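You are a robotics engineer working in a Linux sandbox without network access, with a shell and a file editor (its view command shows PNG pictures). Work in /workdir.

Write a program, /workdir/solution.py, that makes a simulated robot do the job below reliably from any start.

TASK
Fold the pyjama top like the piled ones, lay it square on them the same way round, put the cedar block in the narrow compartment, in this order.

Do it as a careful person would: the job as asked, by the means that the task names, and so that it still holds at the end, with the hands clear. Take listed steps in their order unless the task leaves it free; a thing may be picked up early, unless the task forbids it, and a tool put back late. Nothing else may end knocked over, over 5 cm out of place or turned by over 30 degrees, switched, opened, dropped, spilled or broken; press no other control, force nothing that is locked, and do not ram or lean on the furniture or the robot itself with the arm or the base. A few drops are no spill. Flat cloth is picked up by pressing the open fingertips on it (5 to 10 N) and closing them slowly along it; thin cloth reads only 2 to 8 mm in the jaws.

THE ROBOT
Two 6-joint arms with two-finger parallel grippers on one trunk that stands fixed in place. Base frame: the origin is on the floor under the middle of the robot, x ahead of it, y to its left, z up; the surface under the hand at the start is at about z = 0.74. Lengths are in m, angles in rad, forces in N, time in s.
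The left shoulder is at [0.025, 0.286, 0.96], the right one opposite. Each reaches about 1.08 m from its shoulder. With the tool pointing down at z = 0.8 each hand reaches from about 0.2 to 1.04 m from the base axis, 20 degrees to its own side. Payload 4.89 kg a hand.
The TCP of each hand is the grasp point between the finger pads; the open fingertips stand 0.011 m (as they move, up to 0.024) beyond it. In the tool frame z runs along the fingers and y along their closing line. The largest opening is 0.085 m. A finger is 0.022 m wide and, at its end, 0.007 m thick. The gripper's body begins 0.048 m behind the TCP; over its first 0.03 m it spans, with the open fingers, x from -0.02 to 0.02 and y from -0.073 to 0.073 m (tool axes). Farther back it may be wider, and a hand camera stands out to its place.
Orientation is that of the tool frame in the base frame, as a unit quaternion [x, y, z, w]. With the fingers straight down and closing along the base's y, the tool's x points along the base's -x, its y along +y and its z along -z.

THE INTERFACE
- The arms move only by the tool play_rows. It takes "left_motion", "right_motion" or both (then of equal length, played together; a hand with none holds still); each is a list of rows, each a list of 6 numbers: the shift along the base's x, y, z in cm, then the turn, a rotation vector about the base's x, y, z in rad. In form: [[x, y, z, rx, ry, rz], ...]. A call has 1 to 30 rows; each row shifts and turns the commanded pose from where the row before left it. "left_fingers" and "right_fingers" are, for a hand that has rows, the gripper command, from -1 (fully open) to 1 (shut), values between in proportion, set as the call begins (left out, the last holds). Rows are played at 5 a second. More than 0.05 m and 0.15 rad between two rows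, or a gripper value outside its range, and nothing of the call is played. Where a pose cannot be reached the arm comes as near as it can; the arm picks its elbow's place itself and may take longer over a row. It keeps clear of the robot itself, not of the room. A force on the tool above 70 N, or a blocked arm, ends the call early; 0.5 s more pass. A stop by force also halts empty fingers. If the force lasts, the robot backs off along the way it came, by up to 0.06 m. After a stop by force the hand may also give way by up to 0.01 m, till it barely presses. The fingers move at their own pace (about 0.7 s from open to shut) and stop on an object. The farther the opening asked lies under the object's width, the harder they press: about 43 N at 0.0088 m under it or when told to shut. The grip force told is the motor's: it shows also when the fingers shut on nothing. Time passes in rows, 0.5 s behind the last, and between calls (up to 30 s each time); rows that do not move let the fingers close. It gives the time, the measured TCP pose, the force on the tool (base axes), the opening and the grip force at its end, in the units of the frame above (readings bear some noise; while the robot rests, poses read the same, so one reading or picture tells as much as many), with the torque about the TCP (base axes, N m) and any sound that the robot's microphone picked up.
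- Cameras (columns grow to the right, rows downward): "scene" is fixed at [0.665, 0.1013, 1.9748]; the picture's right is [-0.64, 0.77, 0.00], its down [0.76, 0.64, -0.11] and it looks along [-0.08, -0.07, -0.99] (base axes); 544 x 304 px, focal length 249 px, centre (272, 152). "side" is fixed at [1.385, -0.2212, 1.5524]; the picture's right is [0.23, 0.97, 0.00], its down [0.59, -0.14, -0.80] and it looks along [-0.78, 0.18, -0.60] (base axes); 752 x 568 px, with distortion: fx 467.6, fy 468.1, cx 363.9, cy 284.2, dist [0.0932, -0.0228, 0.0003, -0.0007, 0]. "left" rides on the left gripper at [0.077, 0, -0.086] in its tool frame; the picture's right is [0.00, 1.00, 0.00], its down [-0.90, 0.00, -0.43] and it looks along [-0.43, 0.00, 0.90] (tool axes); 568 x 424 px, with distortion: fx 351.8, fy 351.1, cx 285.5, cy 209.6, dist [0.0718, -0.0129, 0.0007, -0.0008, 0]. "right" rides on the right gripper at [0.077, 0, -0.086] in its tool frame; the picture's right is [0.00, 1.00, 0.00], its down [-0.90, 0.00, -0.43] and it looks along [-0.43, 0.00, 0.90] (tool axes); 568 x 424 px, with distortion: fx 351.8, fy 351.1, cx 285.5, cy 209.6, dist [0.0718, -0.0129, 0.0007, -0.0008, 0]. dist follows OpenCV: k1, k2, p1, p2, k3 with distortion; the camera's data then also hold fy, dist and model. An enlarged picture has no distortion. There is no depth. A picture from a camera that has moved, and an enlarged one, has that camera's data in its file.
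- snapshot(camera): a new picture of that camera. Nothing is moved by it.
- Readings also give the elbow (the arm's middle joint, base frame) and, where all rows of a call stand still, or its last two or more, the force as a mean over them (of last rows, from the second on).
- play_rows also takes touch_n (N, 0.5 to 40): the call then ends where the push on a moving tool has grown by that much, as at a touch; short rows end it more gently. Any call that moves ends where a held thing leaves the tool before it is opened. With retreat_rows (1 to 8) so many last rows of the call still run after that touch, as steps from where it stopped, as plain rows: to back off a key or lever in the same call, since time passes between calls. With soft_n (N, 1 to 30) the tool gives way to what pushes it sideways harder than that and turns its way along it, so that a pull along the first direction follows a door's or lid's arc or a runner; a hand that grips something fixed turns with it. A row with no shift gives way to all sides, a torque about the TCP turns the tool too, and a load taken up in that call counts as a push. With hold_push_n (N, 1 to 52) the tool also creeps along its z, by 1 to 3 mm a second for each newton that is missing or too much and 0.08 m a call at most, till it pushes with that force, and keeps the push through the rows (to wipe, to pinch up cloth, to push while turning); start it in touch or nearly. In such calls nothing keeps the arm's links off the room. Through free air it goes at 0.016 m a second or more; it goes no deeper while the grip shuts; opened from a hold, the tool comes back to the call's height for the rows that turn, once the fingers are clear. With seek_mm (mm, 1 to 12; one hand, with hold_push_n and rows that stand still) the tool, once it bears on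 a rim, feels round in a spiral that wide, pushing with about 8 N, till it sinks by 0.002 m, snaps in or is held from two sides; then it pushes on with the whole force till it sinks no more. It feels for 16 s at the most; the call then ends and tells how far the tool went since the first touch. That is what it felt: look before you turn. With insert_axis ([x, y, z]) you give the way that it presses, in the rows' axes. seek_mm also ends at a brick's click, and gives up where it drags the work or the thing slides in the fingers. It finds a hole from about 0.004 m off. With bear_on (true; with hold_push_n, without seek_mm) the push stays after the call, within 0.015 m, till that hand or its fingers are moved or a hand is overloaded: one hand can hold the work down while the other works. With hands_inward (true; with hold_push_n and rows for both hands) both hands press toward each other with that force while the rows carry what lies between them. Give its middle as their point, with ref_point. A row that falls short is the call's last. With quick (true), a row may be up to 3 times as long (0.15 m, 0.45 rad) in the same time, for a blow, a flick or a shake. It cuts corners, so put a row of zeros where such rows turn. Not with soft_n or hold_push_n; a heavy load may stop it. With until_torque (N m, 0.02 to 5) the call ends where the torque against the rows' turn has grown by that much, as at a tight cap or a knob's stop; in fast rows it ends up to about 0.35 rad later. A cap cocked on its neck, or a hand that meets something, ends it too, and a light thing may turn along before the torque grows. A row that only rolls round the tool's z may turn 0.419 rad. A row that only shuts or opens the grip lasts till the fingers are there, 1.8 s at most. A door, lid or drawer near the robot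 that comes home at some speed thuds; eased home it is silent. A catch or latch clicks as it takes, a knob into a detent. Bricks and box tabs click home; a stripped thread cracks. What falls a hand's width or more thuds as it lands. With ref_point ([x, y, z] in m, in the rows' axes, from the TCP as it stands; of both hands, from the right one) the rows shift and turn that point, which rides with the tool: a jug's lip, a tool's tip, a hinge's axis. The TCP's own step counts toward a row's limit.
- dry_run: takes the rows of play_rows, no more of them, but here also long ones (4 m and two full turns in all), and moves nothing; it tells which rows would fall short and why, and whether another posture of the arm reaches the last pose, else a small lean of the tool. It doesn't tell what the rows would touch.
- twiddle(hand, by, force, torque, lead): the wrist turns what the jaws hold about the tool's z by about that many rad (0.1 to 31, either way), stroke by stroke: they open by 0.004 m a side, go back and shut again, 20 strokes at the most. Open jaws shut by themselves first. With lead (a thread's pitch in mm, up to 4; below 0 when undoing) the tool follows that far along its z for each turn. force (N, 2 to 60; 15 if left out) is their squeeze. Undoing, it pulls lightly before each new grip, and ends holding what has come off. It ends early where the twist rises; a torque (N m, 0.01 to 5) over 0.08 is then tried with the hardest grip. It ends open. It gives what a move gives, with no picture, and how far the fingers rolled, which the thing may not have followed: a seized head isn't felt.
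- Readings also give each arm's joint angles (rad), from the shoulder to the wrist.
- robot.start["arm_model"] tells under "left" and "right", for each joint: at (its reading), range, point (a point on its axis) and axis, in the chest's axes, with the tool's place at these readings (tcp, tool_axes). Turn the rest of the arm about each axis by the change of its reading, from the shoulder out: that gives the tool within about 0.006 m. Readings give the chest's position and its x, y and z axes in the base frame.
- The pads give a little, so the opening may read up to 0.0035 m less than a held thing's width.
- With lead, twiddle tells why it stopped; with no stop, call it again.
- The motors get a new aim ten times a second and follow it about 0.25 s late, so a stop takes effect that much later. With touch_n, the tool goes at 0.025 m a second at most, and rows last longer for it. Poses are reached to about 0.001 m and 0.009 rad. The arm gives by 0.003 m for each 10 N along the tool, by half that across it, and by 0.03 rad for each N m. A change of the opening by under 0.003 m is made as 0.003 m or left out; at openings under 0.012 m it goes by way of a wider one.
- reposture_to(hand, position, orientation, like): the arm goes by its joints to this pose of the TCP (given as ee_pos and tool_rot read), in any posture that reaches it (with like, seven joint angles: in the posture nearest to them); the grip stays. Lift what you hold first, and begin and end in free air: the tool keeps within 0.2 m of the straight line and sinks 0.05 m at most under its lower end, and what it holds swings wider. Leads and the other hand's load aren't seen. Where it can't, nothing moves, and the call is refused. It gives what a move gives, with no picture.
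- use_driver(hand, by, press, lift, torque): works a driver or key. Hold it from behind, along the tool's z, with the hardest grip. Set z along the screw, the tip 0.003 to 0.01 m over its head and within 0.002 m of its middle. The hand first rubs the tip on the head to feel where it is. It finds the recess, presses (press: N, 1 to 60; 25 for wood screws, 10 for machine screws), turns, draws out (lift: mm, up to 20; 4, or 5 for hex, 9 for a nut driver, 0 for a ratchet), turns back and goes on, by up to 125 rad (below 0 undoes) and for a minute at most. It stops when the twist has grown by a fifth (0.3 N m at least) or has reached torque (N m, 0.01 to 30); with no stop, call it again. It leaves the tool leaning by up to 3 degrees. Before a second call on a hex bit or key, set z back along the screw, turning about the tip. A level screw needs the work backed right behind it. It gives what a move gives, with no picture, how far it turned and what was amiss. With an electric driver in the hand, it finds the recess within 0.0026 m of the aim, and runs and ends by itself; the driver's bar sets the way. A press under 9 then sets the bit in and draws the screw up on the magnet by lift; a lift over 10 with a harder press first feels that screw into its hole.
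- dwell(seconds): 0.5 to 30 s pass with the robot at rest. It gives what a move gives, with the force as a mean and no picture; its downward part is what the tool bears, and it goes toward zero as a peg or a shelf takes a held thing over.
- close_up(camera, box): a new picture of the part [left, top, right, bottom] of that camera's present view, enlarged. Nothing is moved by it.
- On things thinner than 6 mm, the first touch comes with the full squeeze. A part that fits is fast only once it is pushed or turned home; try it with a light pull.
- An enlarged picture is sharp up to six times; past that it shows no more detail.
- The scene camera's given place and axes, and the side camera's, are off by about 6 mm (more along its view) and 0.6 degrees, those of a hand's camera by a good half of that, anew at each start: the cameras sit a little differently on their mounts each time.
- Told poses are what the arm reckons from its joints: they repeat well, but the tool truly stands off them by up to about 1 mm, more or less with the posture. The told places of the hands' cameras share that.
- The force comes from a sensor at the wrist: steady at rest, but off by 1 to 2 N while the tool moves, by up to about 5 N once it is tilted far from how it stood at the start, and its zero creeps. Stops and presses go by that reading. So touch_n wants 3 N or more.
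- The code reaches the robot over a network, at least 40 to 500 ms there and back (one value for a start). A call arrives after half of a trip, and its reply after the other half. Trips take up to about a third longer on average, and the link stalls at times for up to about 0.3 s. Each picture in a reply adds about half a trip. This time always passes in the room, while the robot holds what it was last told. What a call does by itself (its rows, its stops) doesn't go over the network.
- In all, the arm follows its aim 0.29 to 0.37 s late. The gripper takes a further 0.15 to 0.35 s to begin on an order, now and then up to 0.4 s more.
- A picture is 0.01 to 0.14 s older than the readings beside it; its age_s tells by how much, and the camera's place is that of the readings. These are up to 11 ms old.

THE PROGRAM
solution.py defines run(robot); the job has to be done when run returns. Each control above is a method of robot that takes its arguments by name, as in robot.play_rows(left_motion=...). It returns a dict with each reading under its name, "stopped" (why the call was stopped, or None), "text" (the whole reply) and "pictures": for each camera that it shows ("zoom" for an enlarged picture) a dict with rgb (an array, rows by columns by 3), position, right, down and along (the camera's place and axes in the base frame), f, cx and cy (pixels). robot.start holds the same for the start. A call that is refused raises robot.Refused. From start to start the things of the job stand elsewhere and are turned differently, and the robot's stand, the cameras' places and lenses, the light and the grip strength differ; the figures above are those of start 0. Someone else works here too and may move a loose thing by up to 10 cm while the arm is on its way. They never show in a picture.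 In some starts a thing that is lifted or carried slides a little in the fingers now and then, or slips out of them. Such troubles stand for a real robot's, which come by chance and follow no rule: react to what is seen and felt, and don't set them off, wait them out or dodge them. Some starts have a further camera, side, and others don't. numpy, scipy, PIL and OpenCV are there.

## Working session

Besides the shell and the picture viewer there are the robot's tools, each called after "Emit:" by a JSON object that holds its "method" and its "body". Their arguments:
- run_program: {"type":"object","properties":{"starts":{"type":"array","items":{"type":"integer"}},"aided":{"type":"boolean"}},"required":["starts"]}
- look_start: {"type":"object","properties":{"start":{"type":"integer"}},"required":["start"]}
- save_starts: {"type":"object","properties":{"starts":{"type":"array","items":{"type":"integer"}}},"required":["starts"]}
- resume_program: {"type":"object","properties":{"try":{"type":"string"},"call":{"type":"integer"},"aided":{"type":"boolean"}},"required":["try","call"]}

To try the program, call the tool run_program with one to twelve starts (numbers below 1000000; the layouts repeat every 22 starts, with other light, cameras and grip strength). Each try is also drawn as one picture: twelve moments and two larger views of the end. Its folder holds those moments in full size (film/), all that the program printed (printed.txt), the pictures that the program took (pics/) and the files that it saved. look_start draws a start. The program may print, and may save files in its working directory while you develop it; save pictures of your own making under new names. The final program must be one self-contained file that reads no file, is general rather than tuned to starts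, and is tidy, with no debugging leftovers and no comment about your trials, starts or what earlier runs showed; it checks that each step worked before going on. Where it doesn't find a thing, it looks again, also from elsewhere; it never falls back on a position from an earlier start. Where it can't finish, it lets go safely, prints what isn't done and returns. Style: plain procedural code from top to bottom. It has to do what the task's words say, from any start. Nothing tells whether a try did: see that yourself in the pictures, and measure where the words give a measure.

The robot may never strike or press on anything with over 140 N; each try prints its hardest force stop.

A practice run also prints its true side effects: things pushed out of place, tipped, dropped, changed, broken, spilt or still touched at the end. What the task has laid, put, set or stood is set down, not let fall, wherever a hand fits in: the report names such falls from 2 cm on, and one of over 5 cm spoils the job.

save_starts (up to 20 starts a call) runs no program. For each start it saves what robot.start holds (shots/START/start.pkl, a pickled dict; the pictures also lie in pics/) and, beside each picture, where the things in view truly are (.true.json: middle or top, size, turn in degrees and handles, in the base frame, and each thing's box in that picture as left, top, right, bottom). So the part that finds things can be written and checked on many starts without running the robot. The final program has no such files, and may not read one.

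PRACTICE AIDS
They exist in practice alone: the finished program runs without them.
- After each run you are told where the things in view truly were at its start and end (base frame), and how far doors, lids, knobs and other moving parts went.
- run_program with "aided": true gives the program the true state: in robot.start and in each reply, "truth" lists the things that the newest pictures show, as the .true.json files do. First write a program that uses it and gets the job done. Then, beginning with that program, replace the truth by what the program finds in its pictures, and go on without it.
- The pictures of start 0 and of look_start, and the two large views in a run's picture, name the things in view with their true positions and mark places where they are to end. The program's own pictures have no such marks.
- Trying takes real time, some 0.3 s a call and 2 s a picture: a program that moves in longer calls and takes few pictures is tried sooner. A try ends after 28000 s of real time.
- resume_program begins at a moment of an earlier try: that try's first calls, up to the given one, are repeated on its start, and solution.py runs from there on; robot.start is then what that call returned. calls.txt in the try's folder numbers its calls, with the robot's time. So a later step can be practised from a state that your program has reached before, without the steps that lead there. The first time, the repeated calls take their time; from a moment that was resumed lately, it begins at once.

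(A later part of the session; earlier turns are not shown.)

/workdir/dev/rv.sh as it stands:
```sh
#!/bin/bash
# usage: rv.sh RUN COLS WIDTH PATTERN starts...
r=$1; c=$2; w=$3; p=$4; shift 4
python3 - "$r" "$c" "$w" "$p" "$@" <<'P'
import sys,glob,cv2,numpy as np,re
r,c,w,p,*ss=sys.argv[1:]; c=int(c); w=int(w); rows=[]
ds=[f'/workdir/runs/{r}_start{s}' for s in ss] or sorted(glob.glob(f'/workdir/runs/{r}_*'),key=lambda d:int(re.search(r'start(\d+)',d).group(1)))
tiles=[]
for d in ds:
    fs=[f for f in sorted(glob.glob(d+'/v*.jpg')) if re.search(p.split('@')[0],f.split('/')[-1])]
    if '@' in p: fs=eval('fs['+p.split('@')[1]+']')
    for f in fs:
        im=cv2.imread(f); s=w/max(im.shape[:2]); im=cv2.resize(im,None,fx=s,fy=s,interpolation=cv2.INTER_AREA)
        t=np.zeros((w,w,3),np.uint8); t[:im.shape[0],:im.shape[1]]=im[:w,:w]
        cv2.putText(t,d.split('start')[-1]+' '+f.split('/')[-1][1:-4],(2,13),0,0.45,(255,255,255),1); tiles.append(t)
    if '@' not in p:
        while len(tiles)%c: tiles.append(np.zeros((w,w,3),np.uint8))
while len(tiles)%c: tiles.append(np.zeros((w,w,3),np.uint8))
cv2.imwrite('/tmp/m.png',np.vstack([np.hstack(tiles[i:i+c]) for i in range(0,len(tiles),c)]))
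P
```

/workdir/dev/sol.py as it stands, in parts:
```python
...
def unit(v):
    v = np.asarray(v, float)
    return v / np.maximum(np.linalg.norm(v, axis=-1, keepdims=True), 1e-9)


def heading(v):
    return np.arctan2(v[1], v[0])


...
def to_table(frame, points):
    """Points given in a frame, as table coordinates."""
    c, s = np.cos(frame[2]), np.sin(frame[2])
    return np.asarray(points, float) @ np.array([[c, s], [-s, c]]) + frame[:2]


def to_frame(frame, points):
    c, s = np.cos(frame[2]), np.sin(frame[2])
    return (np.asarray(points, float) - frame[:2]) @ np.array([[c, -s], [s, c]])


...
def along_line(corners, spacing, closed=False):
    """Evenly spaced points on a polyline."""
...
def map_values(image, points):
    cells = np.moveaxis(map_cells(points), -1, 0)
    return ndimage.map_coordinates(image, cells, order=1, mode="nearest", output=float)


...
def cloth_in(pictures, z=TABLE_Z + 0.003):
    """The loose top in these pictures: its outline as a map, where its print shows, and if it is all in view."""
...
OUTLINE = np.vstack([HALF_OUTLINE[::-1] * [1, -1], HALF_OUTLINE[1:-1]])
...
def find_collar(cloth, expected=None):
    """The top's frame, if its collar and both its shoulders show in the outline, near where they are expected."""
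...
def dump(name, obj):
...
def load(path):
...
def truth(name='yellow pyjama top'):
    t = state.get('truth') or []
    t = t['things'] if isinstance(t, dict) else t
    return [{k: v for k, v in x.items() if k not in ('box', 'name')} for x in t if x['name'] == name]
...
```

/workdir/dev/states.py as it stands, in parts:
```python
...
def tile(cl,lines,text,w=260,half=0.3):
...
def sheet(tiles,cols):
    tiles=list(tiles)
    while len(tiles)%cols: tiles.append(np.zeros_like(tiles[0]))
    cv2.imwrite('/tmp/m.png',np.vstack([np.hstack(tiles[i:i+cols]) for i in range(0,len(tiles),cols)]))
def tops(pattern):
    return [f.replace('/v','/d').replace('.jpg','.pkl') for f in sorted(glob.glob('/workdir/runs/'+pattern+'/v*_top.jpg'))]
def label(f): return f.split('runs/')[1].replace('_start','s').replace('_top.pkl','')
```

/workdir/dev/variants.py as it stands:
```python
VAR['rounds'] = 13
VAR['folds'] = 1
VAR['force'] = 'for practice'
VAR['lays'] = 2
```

View /tmp/m.png

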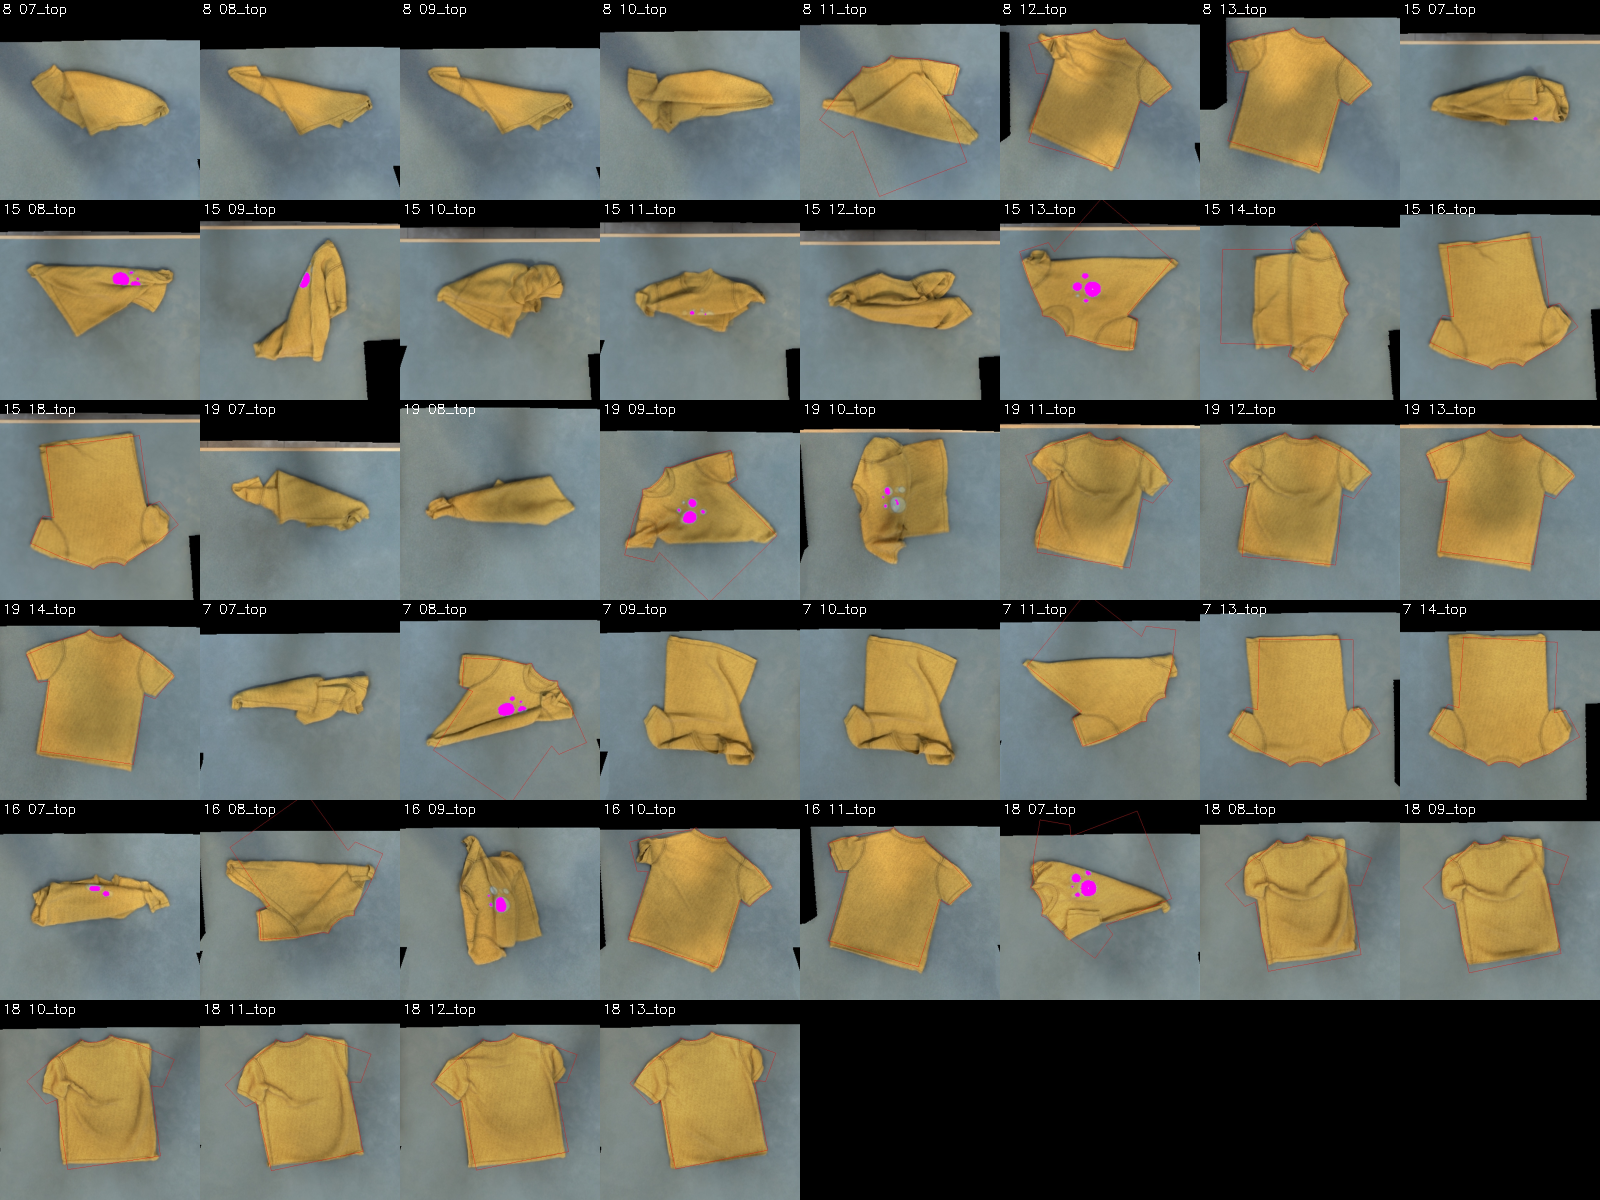

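```bash
cd /workdir; bash dev/rv.sh 018 6 260 'fold|carry|done@0:6' 8 14 2 5 15; grep -hE "fold look|lean|pinched|body|down " runs/018_start8/log.txt | tail -7| cut -c1-170;  grep -hE "lean|pinched|down |lifted" runs/018_start14/log.txt | tail -12| cut -c1-170
```

```text
[2135 326.6] body [ 0.4389  0.1524  0.4334 -0.1524] cuffs [ 0.1153  0.2444  0.108  -0.24  ] skew 0.026 cover 1.000 gaps -4.5 1.4
[2179 338.4] pinched l z0.3 w1.6 F[0.4, 0.9, 6.2] r z2.5 w2.0 F[-0.7, -1.5, 8.5]
[2296 350.9] pinched l z0.1 w4.4 F[0.2, -1.7, 7.2]
[2379 363.9] fold look [0.0048 0.0195] -0.048432235427164905 {'top_z': 0.767, 'lies_open': 0.68}
[2458 377.9] pinched l z0.5 w3.6 F[0.3, 0.3, 7.2] r z0.1 w4.8 F[-0.2, 1.2, 7.0]
[2569 391.8] fold look [ 0.0011 -0.0035] -0.051726400103752734 {'top_z': 0.768, 'lies_open': 0.44}
[2606 402.6] pinched l z1.9 w2.4 F[-1.7, -0.5, 7.4] r z2.1 w2.4 F[-0.8, 1.0, 7.0]
[1340 242.3] pinched l z-0.2 w2.4 F[-0.9, -0.3, 7.2] r z0.6 w2.8 F[0.2, -0.2, 9.0]
[1355 244.1] lifted l z12.5 w2.4 F[0.1, -0.5, -0.1] r z12.3 w2.4 F[0.0, -0.1, -0.1]
[1515 269.9] pinched l z1.6 w4.4 F[0.6, -1.1, 6.3] r z3.1 w2.8 F[0.7, -0.4, 6.5]
[1534 271.7] lifted l z13.8 w4.4 F[0.6, -0.7, -0.6] r z15.0 w2.8 F[0.3, -0.3, -0.5]
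[1774 333.8] pinched l z7.0 w6.8 F[1.5, -1.4, 6.7] r z6.6 w7.6 F[1.9, 0.0, 6.3]
[1798 335.6] lifted l z19.4 w6.4 F[0.6, -0.7, -0.3] r z18.4 w7.6 F[0.6, 0.0, -0.2]
[1942 347.7] down l z65.0 w6.4 F[-0.4, -3.4, 1.7] r z65.5 w7.6 F[-1.0, 2.2, 1.4]
[1942 347.7] lean [0.004473495358566395, 0.5033332546092577]
[2076 372.5] pinched l z53.2 w4.4 F[0.0, -0.2, 6.4] r z60.4 w6.4 F[0.7, -1.5, 7.8]
[2095 374.3] lifted l z65.0 w4.4 F[0.1, 0.0, 0.7] r z70.8 w6.4 F[0.5, 1.2, -0.4]
[2210 383.9] down l z65.8 w4.4 F[0.1, -1.5, 0.9] r z64.7 w6.4 F[-1.2, 1.7, 1.0]
[2210 383.9] lean [0.004470439000357273, 0.5179378747537609]
```

View /tmp/m.png

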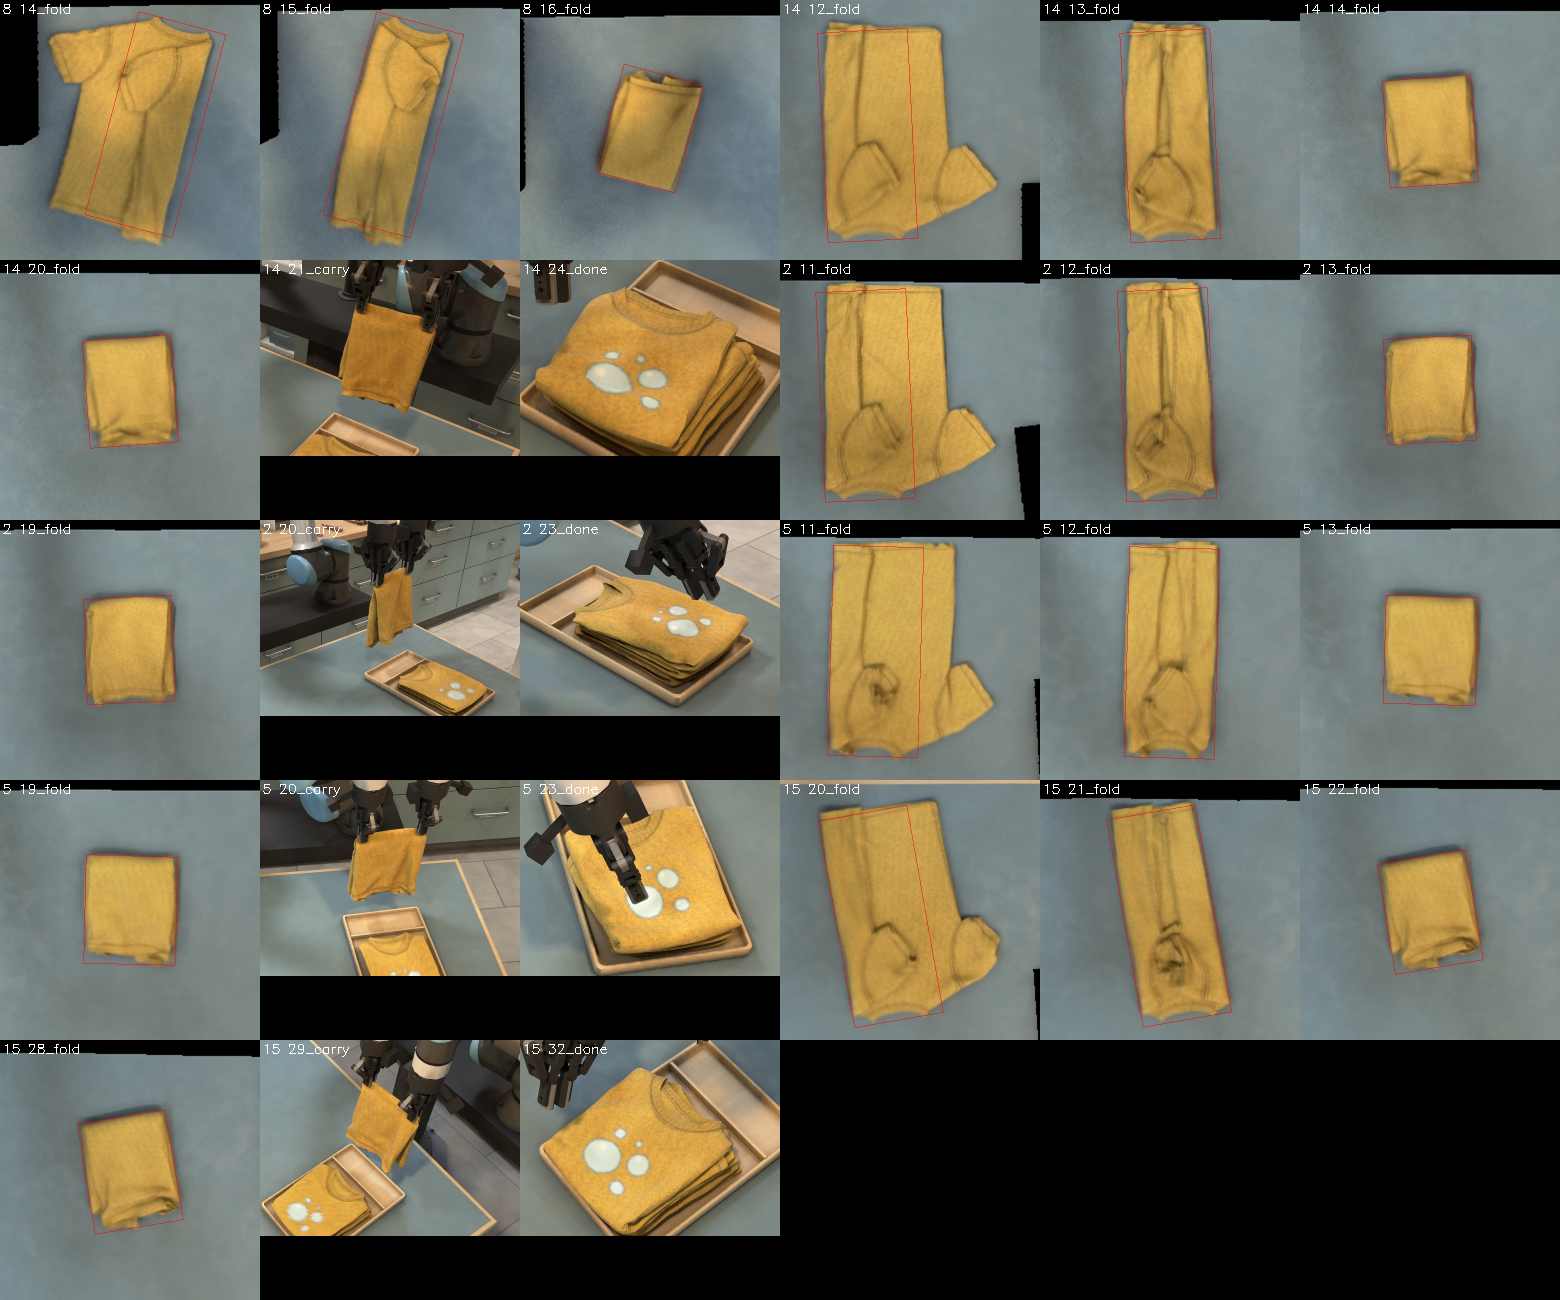

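```bash
cd /workdir; bash dev/rv.sh 018 3 500 '1[234]_(top|fold)' 8; grep -n "" runs/018_start8/log.txt | tail -42 | head -32 | cut -c1-260
```

```text
119:[1891 294.5] pressed l z0.3 w24.0 F[-1.8, 0.1, 9.3] r z0.0 w24.4 F[-1.0, -0.6, 7.6]
120:[1944 300.8] pinched l z0.7 w6.0 F[-0.8, -0.7, 6.7] r z0.3 w2.4 F[-2.0, -1.6, 8.1]
121:[1962 302.6] lifted l z11.1 w0.0 F[-0.2, 0.0, -0.3] r z11.9 w2.4 F[-0.1, -0.7, -0.5]
122:[1990 307.1] pressed l z-0.2 w30.0 F[0.2, -0.2, 6.9]
123:[2048 313.4] pinched l z0.7 w3.6 F[0.0, -1.6, 7.9]
124:[2063 315.2] lifted l z12.1 w2.8 F[0.6, -0.9, -0.1]
125:[2076 316.8] taut 0.287817508187864 [0.0028, 0.0024]
126:[2128 323.2] spread the top (smooth), since it is off its bed
127:[2135 326.6] top: 0.517 long, 0.143 m2, collar -1.6 {'top_z': 0.757, 'lies_open': 0.97}
128:[2135 326.6] body [ 0.4389  0.1524  0.4334 -0.1524] cuffs [ 0.1153  0.2444  0.108  -0.24  ] skew 0.026 cover 1.000 gaps -4.5 1.4
129:[2135 326.6] seam 1.020 print 0.0000
130:[2135 326.6] folding a side in
131:[2135 326.6] grips [0.015, 0.01] 0.06584784962772594 {'left': array([ 0.5558,  0.2868,  0.74  , -0.2588, -0.    , -0.    ]), 'right': array([ 0.8243,  0.1227,  0.7426, -0.2588, -0.0614, -0.232 ])}
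132:[2154 335.2] pressed l z0.1 w24.0 F[-1.2, -0.5, 9.0] r z2.4 w24.0 F[-1.2, -0.3, 6.1]
133:[2179 338.4] pinched l z0.3 w1.6 F[0.4, 0.9, 6.2] r z2.5 w2.0 F[-0.7, -1.5, 8.5]
134:[2192 340.1] lifted l z12.0 w1.2 F[0.0, -1.0, -0.3] r z11.5 w2.0 F[0.4, -0.6, -1.3]
135:[2222 344.6] pressed l z-0.6 w30.4 F[-1.2, -0.5, 5.6]
136:[2296 350.9] pinched l z0.1 w4.4 F[0.2, -1.7, 7.2]
137:[2313 352.7] lifted l z12.4 w4.0 F[-0.3, -0.6, 0.0]
138:[2351 357.2] landed l z11.9 w4.0 F[-1.6, -0.2, 0.3] r z13.2 w2.0 F[0.4, 0.2, -0.3]
139:[2379 363.9] fold look [0.0048 0.0195] -0.048432235427164905 {'top_z': 0.767, 'lies_open': 0.68}
140:[2379 363.9] widths [0.0637] [0.0668]
141:[2379 363.9] folding a side in
142:[2379 363.9] grips [0.039, 0.034] 0.0781270667572063 {'left': array([ 0.4329, -0.1452,  0.74  , -0.2588, -0.    , -0.    ]), 'right': array([ 0.7401, -0.1373,  0.74  , -0.2588, -0.    , -0.    ])}
143:[2403 371.6] pressed l z0.0 w24.4 F[-1.7, 0.2, 8.4] r z-0.2 w24.0 F[-1.6, -0.7, 7.3]
144:[2458 377.9] pinched l z0.5 w3.6 F[0.3, 0.3, 7.2] r z0.1 w4.8 F[-0.2, 1.2, 7.0]
145:[2478 379.7] lifted l z12.5 w3.2 F[0.1, -0.3, 0.0] r z11.5 w4.4 F[0.0, 0.2, -0.6]
146:[2537 384.4] landed l z14.6 w3.2 F[1.3, -0.9, 0.8] r z14.5 w4.0 F[-0.5, -1.2, -0.7]
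147:[2569 391.8] fold look [ 0.0011 -0.0035] -0.051726400103752734 {'top_z': 0.768, 'lies_open': 0.44}
148:[2569 391.8] widths [0.0644 0.0747] [0.0707 0.085 ]
149:[2569 391.8] folding the hem up
150:[2569 391.8] grips [0.017] 0.023268427064738736 {'left': array([ 0.8188,  0.051 ,  0.742 , -1.8295, -0.    ,  0.    ]), 'right': array([ 0.784 , -0.0611,  0.742 ,  1.312 ,  0.    , -0.    ])}
```

View /tmp/m.png

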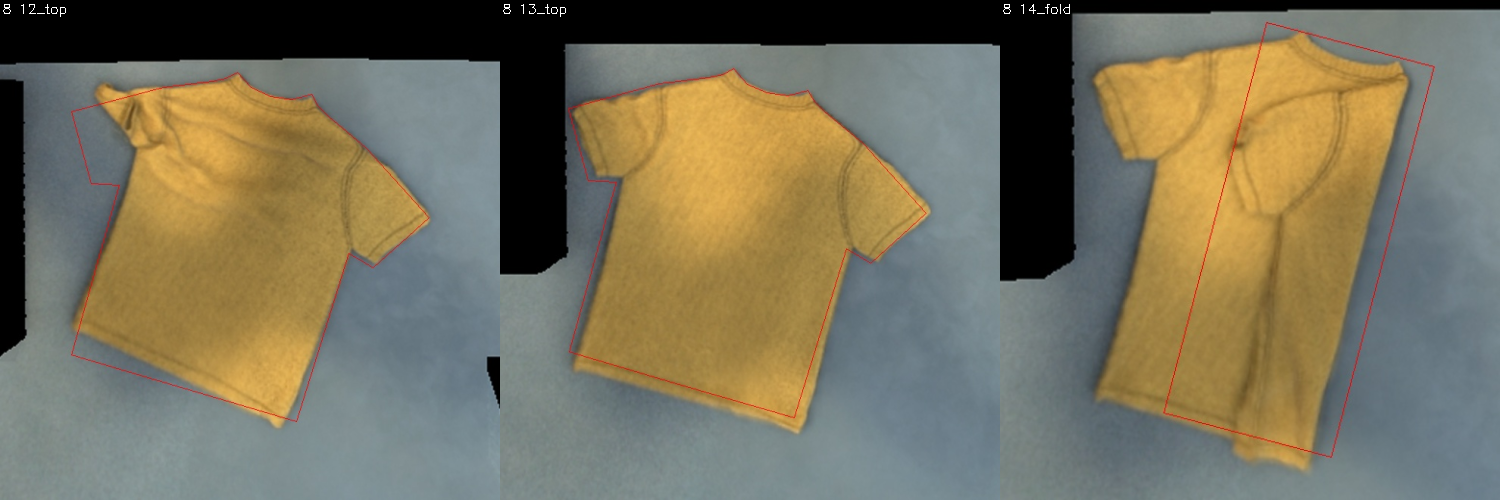

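```bash
cd /workdir; cat dev/states.py; for r in 012 013 014 015 016 017 018; do echo $r $(ls runs/${r}_*/d*_top.pkl 2>/dev/null | wc -l); done; grep -h "lean \[" runs/018_*/log.txt | cut -c1-80; cat dev/plans.sh; cat dev/t_plans.py; du -sh runs; df -h /workdir | tail -1
```

```text
import sys,glob,os; sys.path.insert(0,'/workdir/dev')
from sol import *
def cached(f):
    c=f.replace('.pkl','.cloth')
    if os.path.exists(c): return pickle.load(open(c,'rb'))
    cl=cloth_in(load(f)); cl.pop('pictures'); cl['view']={k:(v.astype(np.float16) if v.dtype!=bool else v) for k,v in cl['view'].items()}
    pickle.dump(cl,open(c,'wb')); return cl
def tile(cl,lines,text,w=260,half=0.3):
    v={k:(x.astype(np.float32) if x.dtype!=bool else x) for k,x in cl['view'].items()}
    im=render(v,[],cl,half); c=(cl['points'].min(0)+cl['points'].max(0))/2
    im=cv2.resize(im,(w,w),interpolation=cv2.INTER_AREA)
    for k,l in enumerate(lines):
        p=((np.asarray(l)-c)/(2*half)*w+w/2)[:,::-1]
        if len(p)<=2:
            for q in p: cv2.circle(im,tuple(int(x) for x in q),4,(255,0,0),-1)
        else: cv2.polylines(im,[np.round(p*16).astype(np.int32)],True,[(0,0,255),(0,255,0),(255,255,0)][k%3],1,cv2.LINE_AA,4)
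    for k,t in enumerate(text.split('\n')): cv2.putText(im,t,(2,11+12*k),0,0.38,(255,255,255),1)
    return im
def sheet(tiles,cols):
    tiles=list(tiles)
    while len(tiles)%cols: tiles.append(np.zeros_like(tiles[0]))
    cv2.imwrite('/tmp/m.png',np.vstack([np.hstack(tiles[i:i+cols]) for i in range(0,len(tiles),cols)]))
def tops(pattern):
    return [f.replace('/v','/d').replace('.jpg','.pkl') for f in sorted(glob.glob('/workdir/runs/'+pattern+'/v*_top.jpg'))]
def label(f): return f.split('runs/')[1].replace('_start','s').replace('_top.pkl','')
012 0
013 0
014 0
015 113
016 0
017 121
018 148
[1942 347.7] lean [0.004473495358566395, 0.5033332546092577]
[2210 383.9] lean [0.004470439000357273, 0.5179378747537609]
[2843 510.6] lean [0.0028278639645636467, 0.5355078691996364]
[1964 291.2] lean [0.007211381396432291, 0.004471967514041536]
[2369 326.8] lean [0.010770688643497874, 0.002828764710814309]
[2411 381.6] lean [0.0899003554206178, 0.004472584726887389]
[2608 417.5] lean [0.11708701748768029, 0.002000101341062312]
[1818 324.8] lean [0.003998855158255477, 0.428480145963481]
[2171 362.4] lean [0.008946802722103622, 0.41651179666067367]
[1771 314.8] lean [0.004472582490141951, 0.47094531523410366]
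[2077 350.3] lean [0.0028288651613468984, 0.483581482059144]
[2154 348.7] lean [0.0028282159590169364, 0.3970461927215379]
[2457 381.9] lean [0.004471355026468535, 0.393157519884677]
cd /workdir; (python3 dev/t_plans.py 0 1 2 3 4 5 6 7 8 9 > /tmp/a.txt 2>&1 &  python3 dev/t_plans.py 10 11 12 13 14 15 16 17 18 19 > /tmp/b.txt 2>&1; wait); cat /tmp/a.txt /tmp/b.txt | sed -e 's/ m0\.[0-9]*//g' -e 's/ |//g' -e 's/ 0\.\([0-9][0-9]\)/ .\1/g' | paste - - | tr -s ' \t' ' '
import sys; sys.path.insert(0,'/workdir/dev')
from mock import *
import traceback
VAR['snaps']=False
quiet=lambda *a: None
logs=[]
sol.dbg=lambda *a: logs.append(a); sol.say=quiet
def tryit(name,f):
    logs.clear(); t=time.time()
    try: f(); g=[l for l in logs if l[0]=='grips']; sh=[l for l in logs if l[0]=='short by']
    except Failed as e: return '%s FAIL(%s)'%(name,str(e)[:22])
    return '%s %s%s'%(name,('%.2f m%.3f'%(max(g[0][1]),g[0][2])) if g else '',' short %.2f'%sh[0][1] if sh else '')
for s in map(int,sys.argv[1:]):
    T,m=scene(s); t0=time.time(); choose_beds(); t0=time.time()-t0; bed=state['bed']; cb=state['cross_bed']
    out=['%.1fs '%t0+'s%d near %.2f pile %s bed %s room %.3f cross %s'%(s,state['table'][0][0]-0.385,state['pile'].round(2),bed.round(2),min(map_values(state['room'],to_table(bed,along_line(OUTLINE,0.02,True)-[x,0])).min() for x in (0,SMOOTHING)),cb.round(2))]
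    flat=fake_cloth(to_table(bed,OUTLINE)); crossc=fake_cloth(to_table(cb,OUTLINE))
    res=[]
    res.append(tryit('resh',lambda: spread_by_shoulders(flat,bed,to_table(bed,SHOULDER*BOTH_SIDES))))
    res.append(tryit('cross',lambda: spread_by_shoulders(crossc,cb,to_table(cb,SHOULDER*BOTH_SIDES))))
    sf=sol.shows_front; sol.shows_front=lambda c,f: True
    res.append(tryit('crossF',lambda: spread_by_shoulders(crossc,cb,to_table(cb,SHOULDER*BOTH_SIDES))))
    res.append(tryit('bedF',lambda: spread_by_shoulders(flat,bed,to_table(bed,SHOULDER*BOTH_SIDES))))
    sol.shows_front=sf
    pre=np.r_[to_table(bed,(-SMOOTHING,0)),bed[2]]; res.append(tryit('smooth',lambda: smooth_by_hem(fake_cloth(to_table(pre,OUTLINE)),pre)))
    res.append(tryit('s0',lambda: fold_over(plan_side_fold(bed,CUFF,HEM_CORNER))))
    res.append(tryit('s1',lambda: fold_over(plan_side_fold(bed,CUFF*[1,-1],HEM_CORNER*[1,-1]))))
    res.append(tryit('fh',lambda: fold_over(plan_hem_fold(bed,to_frame(bed,end_spots(fake_cloth(to_table(bed,rectangle(0,LENGTH,-.087,.087))),bed,LENGTH,0.015))))))
    spots=to_table(bed,[0.215,0.072]*BOTH_SIDES)
    def lay():
        pl=tray_place_for(spots,bed[2]); out[0]+=' draw %.2f'%np.linalg.norm(pl[:2]-state['tray'][0][:2]); state['tray']=pl,TRAY_SIZE; logs.clear(); lay_packet(spots,bed[2],0.005,0.225)
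    res.append(tryit('lay',lay)); res.append(tryit('relay',lambda: lay_packet(to_table(pile_frame(),[0.1,0.066]*BOTH_SIDES),pile_frame()[2],0.056,0.225)))
    print(out[0]); print('    ',' | '.join(res),flush=True)
3.4G	runs
/dev/vda        252G  4.9G   77G   6% /
```

```bash
cd /workdir; cat > dev/mkset.py <<'E'
import sys; sys.path.insert(0,'/workdir/dev')
from states import *
import sol, zlib
sol.dbg=lambda *a: None
out=[]
for f in tops(sys.argv[1]):
    if not os.path.exists(f): continue
    pics=load(f)
    for p in pics: p.setdefault('camera','left')
    cl=cloth_in(pics)
    if cl is None: continue
    t=truth(); t=t[0] if t else None
    col=find_collar(cl)
    cl.pop('pictures'); cl['view']={k:(v.astype(np.float16) if v.dtype!=bool else v) for k,v in cl['view'].items()}
    near=cl['depth']>-0.05
    for k in ('red','yellow','bright'): cl['view'][k][~near]=1.0 if k=='bright' else 0
    cl['depth']=np.maximum(cl['depth'],-0.2).astype(np.float16)
    out.append((f,zlib.compress(pickle.dumps(cl),1),t,col,cl['misfit']))
pickle.dump(out,open(sys.argv[2],'wb')); print(len(out))
E
(time python3 dev/mkset.py '01[57]_*' /tmp/set_a.pkl > /tmp/a.txt 2>&1 & python3 dev/mkset.py '018_*' /tmp/set_b.pkl > /tmp/b.txt 2>&1; wait); cat /tmp/a.txt /tmp/b.txt; ls -la /tmp/set_*
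```

```text
193
110
-rw-r--r-- 1 agent agent 63683512 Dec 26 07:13 /tmp/set_a.pkl
-rw-r--r-- 1 agent agent 38145128 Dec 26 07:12 /tmp/set_b.pkl
real	1m22.282s
user	1m17.967s
sys	0m5.919s
```

```bash
cd /workdir; cat > dev/dset.py <<'E'
import sys; sys.path.insert(0,'/workdir/dev')
from states import *
import sol, zlib
sol.dbg=lambda *a: None
def items():
    for p in sorted(glob.glob('/tmp/set_*.pkl')):
        for f,z,t,col,mis in pickle.load(open(p,'rb')):
            cl=pickle.loads(zlib.decompress(z)); cl['depth']=cl['depth'].astype(np.float32)
            cl['view']={k:(v.astype(np.float32) if v.dtype!=bool else v) for k,v in cl['view'].items()}
            yield f,cl,t,col,mis
E
cat > /tmp/t1.py <<'E'
import sys; sys.path.insert(0,'/workdir/dev')
from dset import *
n=0;tiles=[];cnt={}
for f,cl,t,col,mis in items():
    if t is None: cnt['notruth']=cnt.get('notruth',0)+1; continue
    oc=np.array(t['own_corners'])[:,:2]; d=map_values(cl['depth'],oc); L=np.linalg.norm(oc[0]-oc[1])
    vis=d[:2].max()<0.015
    k=('collar' if col is not None else 'none', 'hemvis' if vis else 'hidden', 'long' if L>0.23 else 'short')
    cnt[k]=cnt.get(k,0)+1
    if col is None and vis and L>0.17: tiles.append(tile(cl,[oc[:2]],label(f)+'\n%.3f'%L,190))
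print(cnt,len(tiles)); sheet(tiles[:48],8)
E
python3 /tmp/t1.py
```

```text
{('none', 'hidden', 'short'): 117, ('none', 'hidden', 'long'): 16, ('collar', 'hidden', 'long'): 36, ('collar', 'hemvis', 'long'): 53, ('none', 'hemvis', 'long'): 43, ('none', 'hemvis', 'short'): 30, ('collar', 'hidden', 'short'): 8} 54
```

View /tmp/m.png

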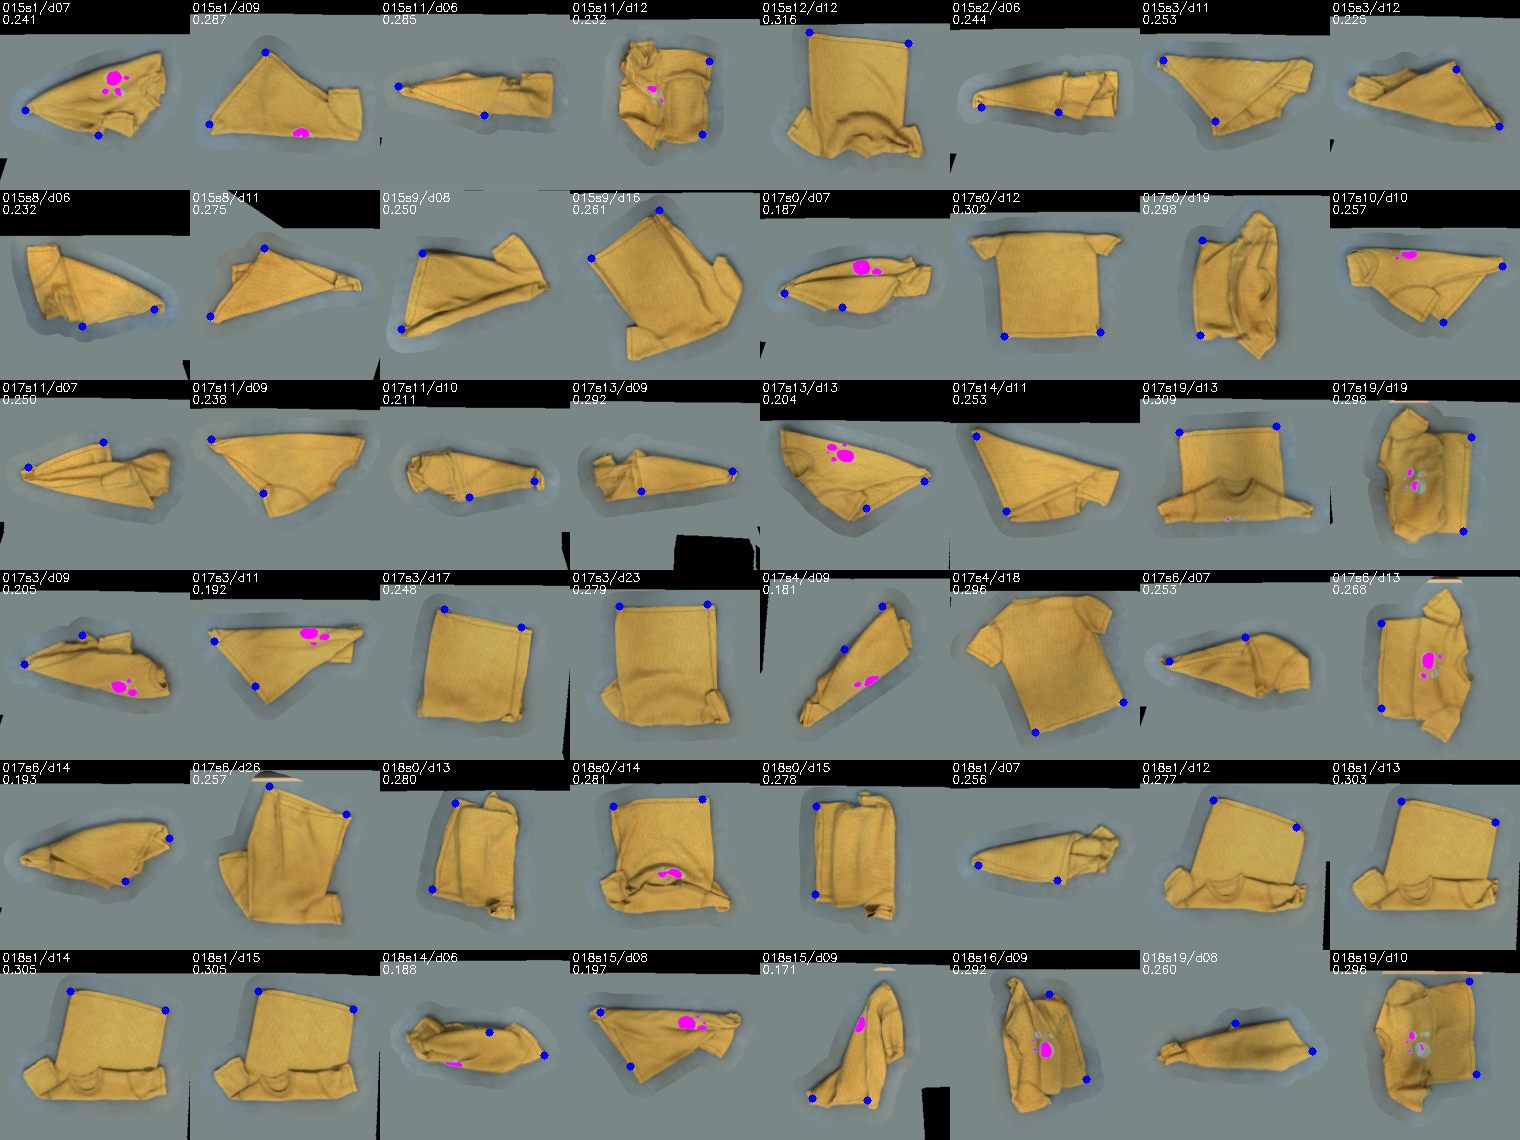

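```bash
cd /workdir; cat > /tmp/t2.py <<'E'
import sys; sys.path.insert(0,'/workdir/dev')
from dset import *
def find_hem(cloth):
    outline = along_line(cloth["outline"], 0.004, closed=True)
    before, after = (unit(np.roll(outline, k, 0) - outline) for k in (12, -12))
    convex = map_values(cloth["depth"], outline + 0.02 * (before + after)) > 0
    sharpness = np.where(convex, (before * after).sum(1), -1)
    corners = outline[(sharpness > -0.55) & (sharpness == ndimage.maximum_filter1d(sharpness, 17, mode="wrap"))]
    edges = [(9.0, None)]
    for a, b in itertools.combinations(corners, 2):
        length = np.linalg.norm(a - b)
        if 0.21 < length < 0.34:
            gap = np.abs(map_values(cloth["depth"], np.linspace(a, b, 30))).mean()
            inward = to_frame(np.r_[a, heading(b - a)], cloth["outline"])
            edges.append((gap + 0.05 * abs(length - 0.3), np.array([a, b]), gap, np.abs(inward[:,1]).max()))
    return min(edges, key=lambda e: e[0])
def seg(p,a,b):
    t=np.clip((p-a)@(b-a)/((b-a)@(b-a)),0,1); return np.linalg.norm(p-a-t*(b-a))
tiles=[];rows=[]
for f,cl,t,col,mis in items():
    if col is not None: continue
    oc=np.array(t['own_corners'])[:,:2]
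    e=find_hem(cl)
    if e[1] is None or e[0]>0.013 or cl['area']<0.052: continue
    miss=max(seg(p,*e[1]) for p in oc[:2])
    rows.append((e[0],tile(cl,[e[1]],label(f)+'\n%s c%.1f g%.1f\nA%.3f d%.2f'%('OK' if miss<0.035 else 'no %.2f'%miss,1000*e[0],1000*e[2],cl['area'],e[3]),160),miss<0.035))
rows.sort(key=lambda r:r[0]); print(len(rows),sum(r[2] for r in rows)); sheet([r[1] for r in rows][:80],10)
E
python3 /tmp/t2.py
```

```text
46 35
```

View /tmp/m.png

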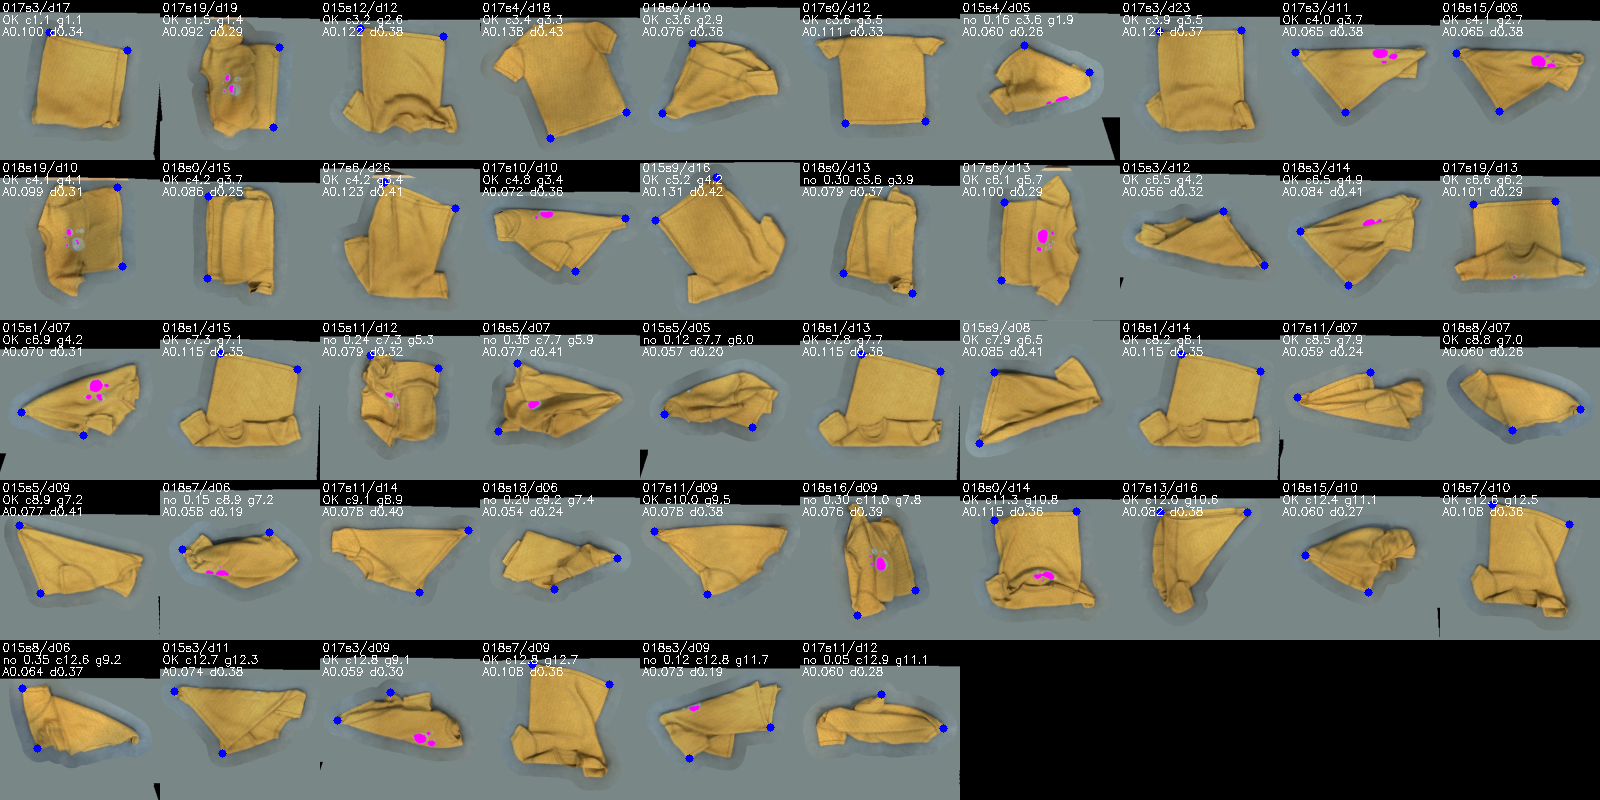

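```bash
cd /workdir; grep -n "def spread_by_hem" -A22 /tmp/src_017/60_spread.py; cat > /tmp/t3.py <<'E'
import sys; sys.path.insert(0,'/workdir/dev')
from states import *
import re
tiles=[]
for d in sorted(glob.glob('/workdir/runs/01[57]_*')):
    views=sorted(glob.glob(d+'/v*_top.jpg')); k=-1; last=''
    for l in open(d+'/log.txt'):
        if re.search(r'\] top: ',l) or re.search(r'long, .* m2',l):
            k+=1
            if 'hem' in last and k<len(views):
                for j in (k-1,k,k+1):
                    im=cv2.resize(cv2.imread(views[min(j,len(views)-1)]),(170,170),interpolation=cv2.INTER_AREA); cv2.putText(im,label(views[min(j,len(views)-1)])[:-8],(2,12),0,0.4,(255,255,255),1); tiles.append(im)
            last=''
        elif re.search(r'by (its|the) hem',l): last='hem'
print(len(tiles)); sheet(tiles[:45],9)
E
python3 /tmp/t3.py; grep -h "hem" runs/017_*/log.txt | sed 's/^\[[^]]*\]//' | sort | uniq -c | sort -rn | head
```

```text
123:def spread_by_hem(cloth, corners, outward):
124-    """Hang the top by its hem and lay it on its bed, so that its collar shows."""
125-    inward = unit(corners[::-1] - corners)
126-    outward = unit(outward - (outward @ inward[0]) * inward[0])
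127-    spots = [edge_spot(cloth, corner + 0.017 * way, outward, 0.012) for corner, way in zip(corners, inward)]
128-    frame = np.r_[to_table(state["bed"], (LENGTH - 0.01, 0)), state["bed"][2] + np.pi]
129-    places = [(frame, np.sign(np.cos(frame[2])), LENGTH + 0.03, 0.0)]
130-    return lift_and_lay(spots, [heading(outward)] * 2, EDGE_PINCH, 0.275, LENGTH - 0.01, lambda order: places, 0.4)
131-
132-
133-def spread_by_shoulders(cloth, frame):
134-    """Hang the top by its shoulders and lay it on its bed front down, or crosswise if the arms would cross."""
135-    spots = [edge_spot(cloth, point, -direction(frame[2]), 0.012) for point in shoulder_points(cloth, frame)]
136-    bed, cross_bed = (np.r_[to_table(state[k], (SHOULDER[0] + 0.01, 0)), state[k][2]] for k in ("bed", "cross_bed"))
137-    sides = np.sign(np.cos(bed[2]))
138-    left_spot = int((sides > 0) == shows_front(cloth, frame))
139-
140-    def places(order):
141-        if order["left"] == left_spot:
142-            return [(bed, sides, LENGTH + 0.02, 0.15)]
143-        return [(cross_bed, side, SHORT_RUN, 0.0) for side in (1, -1)]
144-
145-    return lift_and_lay(spots, [frame[2]] * 2, EDGE_PINCH, 2 * SHOULDER[1], LENGTH - SHOULDER[0], places, 0.5)
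24
      8  spreading the top by its hem
      4  folding the hem up
```

View /tmp/m.png

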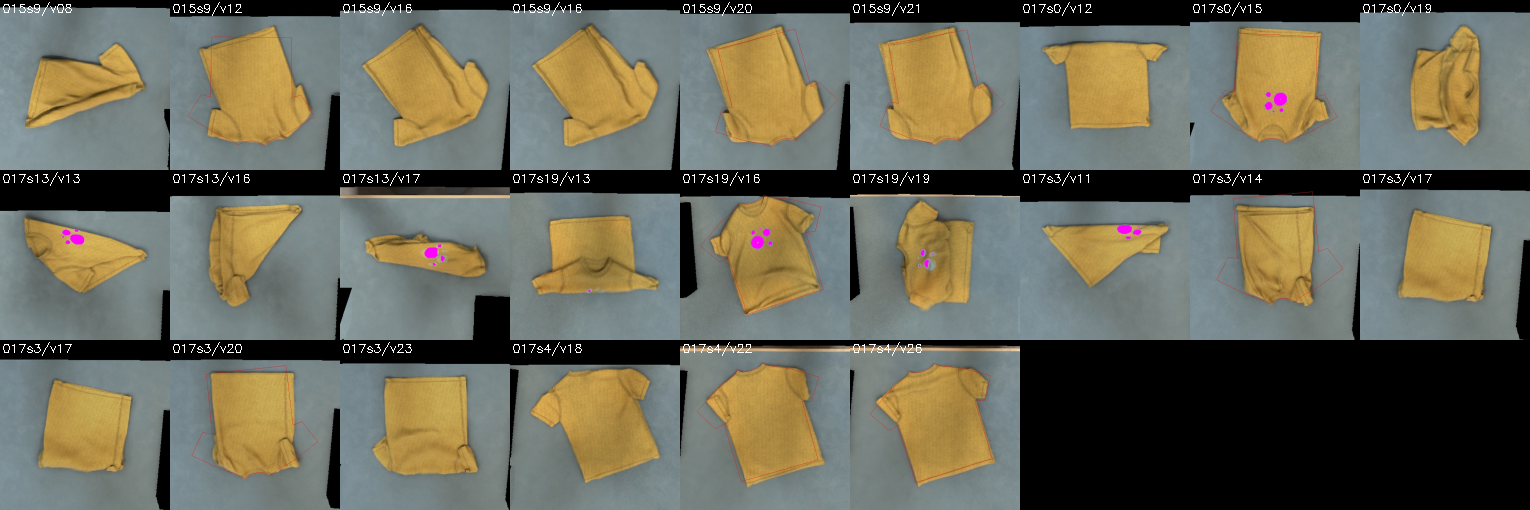

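```bash
cd /workdir; cat > /tmp/t4.py <<'E'
import sys; sys.path.insert(0,'/workdir/dev')
from dset import *
import inspect
src=inspect.getsource(sol.find_collar).replace('0.0027','1.0'); exec(src,sol.__dict__)
rows=[]
for f,cl,t,col,mis in items():
    if not 0.0012<mis<0.0042: continue
    fr=sol.find_collar(cl); neck=to_frame(fr,np.array(t['neck'][:2]))
    ok=np.linalg.norm(neck-[0.018,0])<0.04
    rows.append((mis,tile(cl,[to_table(fr,OUTLINE)],label(f)+'\n%s %.1f A%.3f'%('OK' if ok else 'NO',1000*mis,cl['area']),160),ok))
rows.sort(key=lambda r:r[0]); print(' '.join('%.1f%s'%(1000*r[0],'+' if r[2] else '-') for r in rows)); sheet([r[1] for r in rows][:60],10)
E
python3 /tmp/t4.py
```

```text
1.3+ 1.4+ 1.4+ 1.4+ 1.6+ 1.7+ 1.7+ 1.8+ 1.9+ 2.2+ 2.3+ 2.5- 2.5+ 2.6+ 2.6- 2.6+ 2.8- 2.9- 2.9- 3.0+ 3.0- 3.0+ 3.1+ 3.2+ 3.2+ 3.3- 3.4+ 3.4- 3.5+ 3.5- 3.5- 3.6- 3.6- 3.6+ 3.6- 3.7- 3.8- 3.8- 3.8- 3.8- 3.9- 3.9- 3.9- 3.9- 3.9+ 3.9+ 3.9- 3.9+ 4.0- 4.0- 4.1- 4.1- 4.1- 4.2- 4.2-
```

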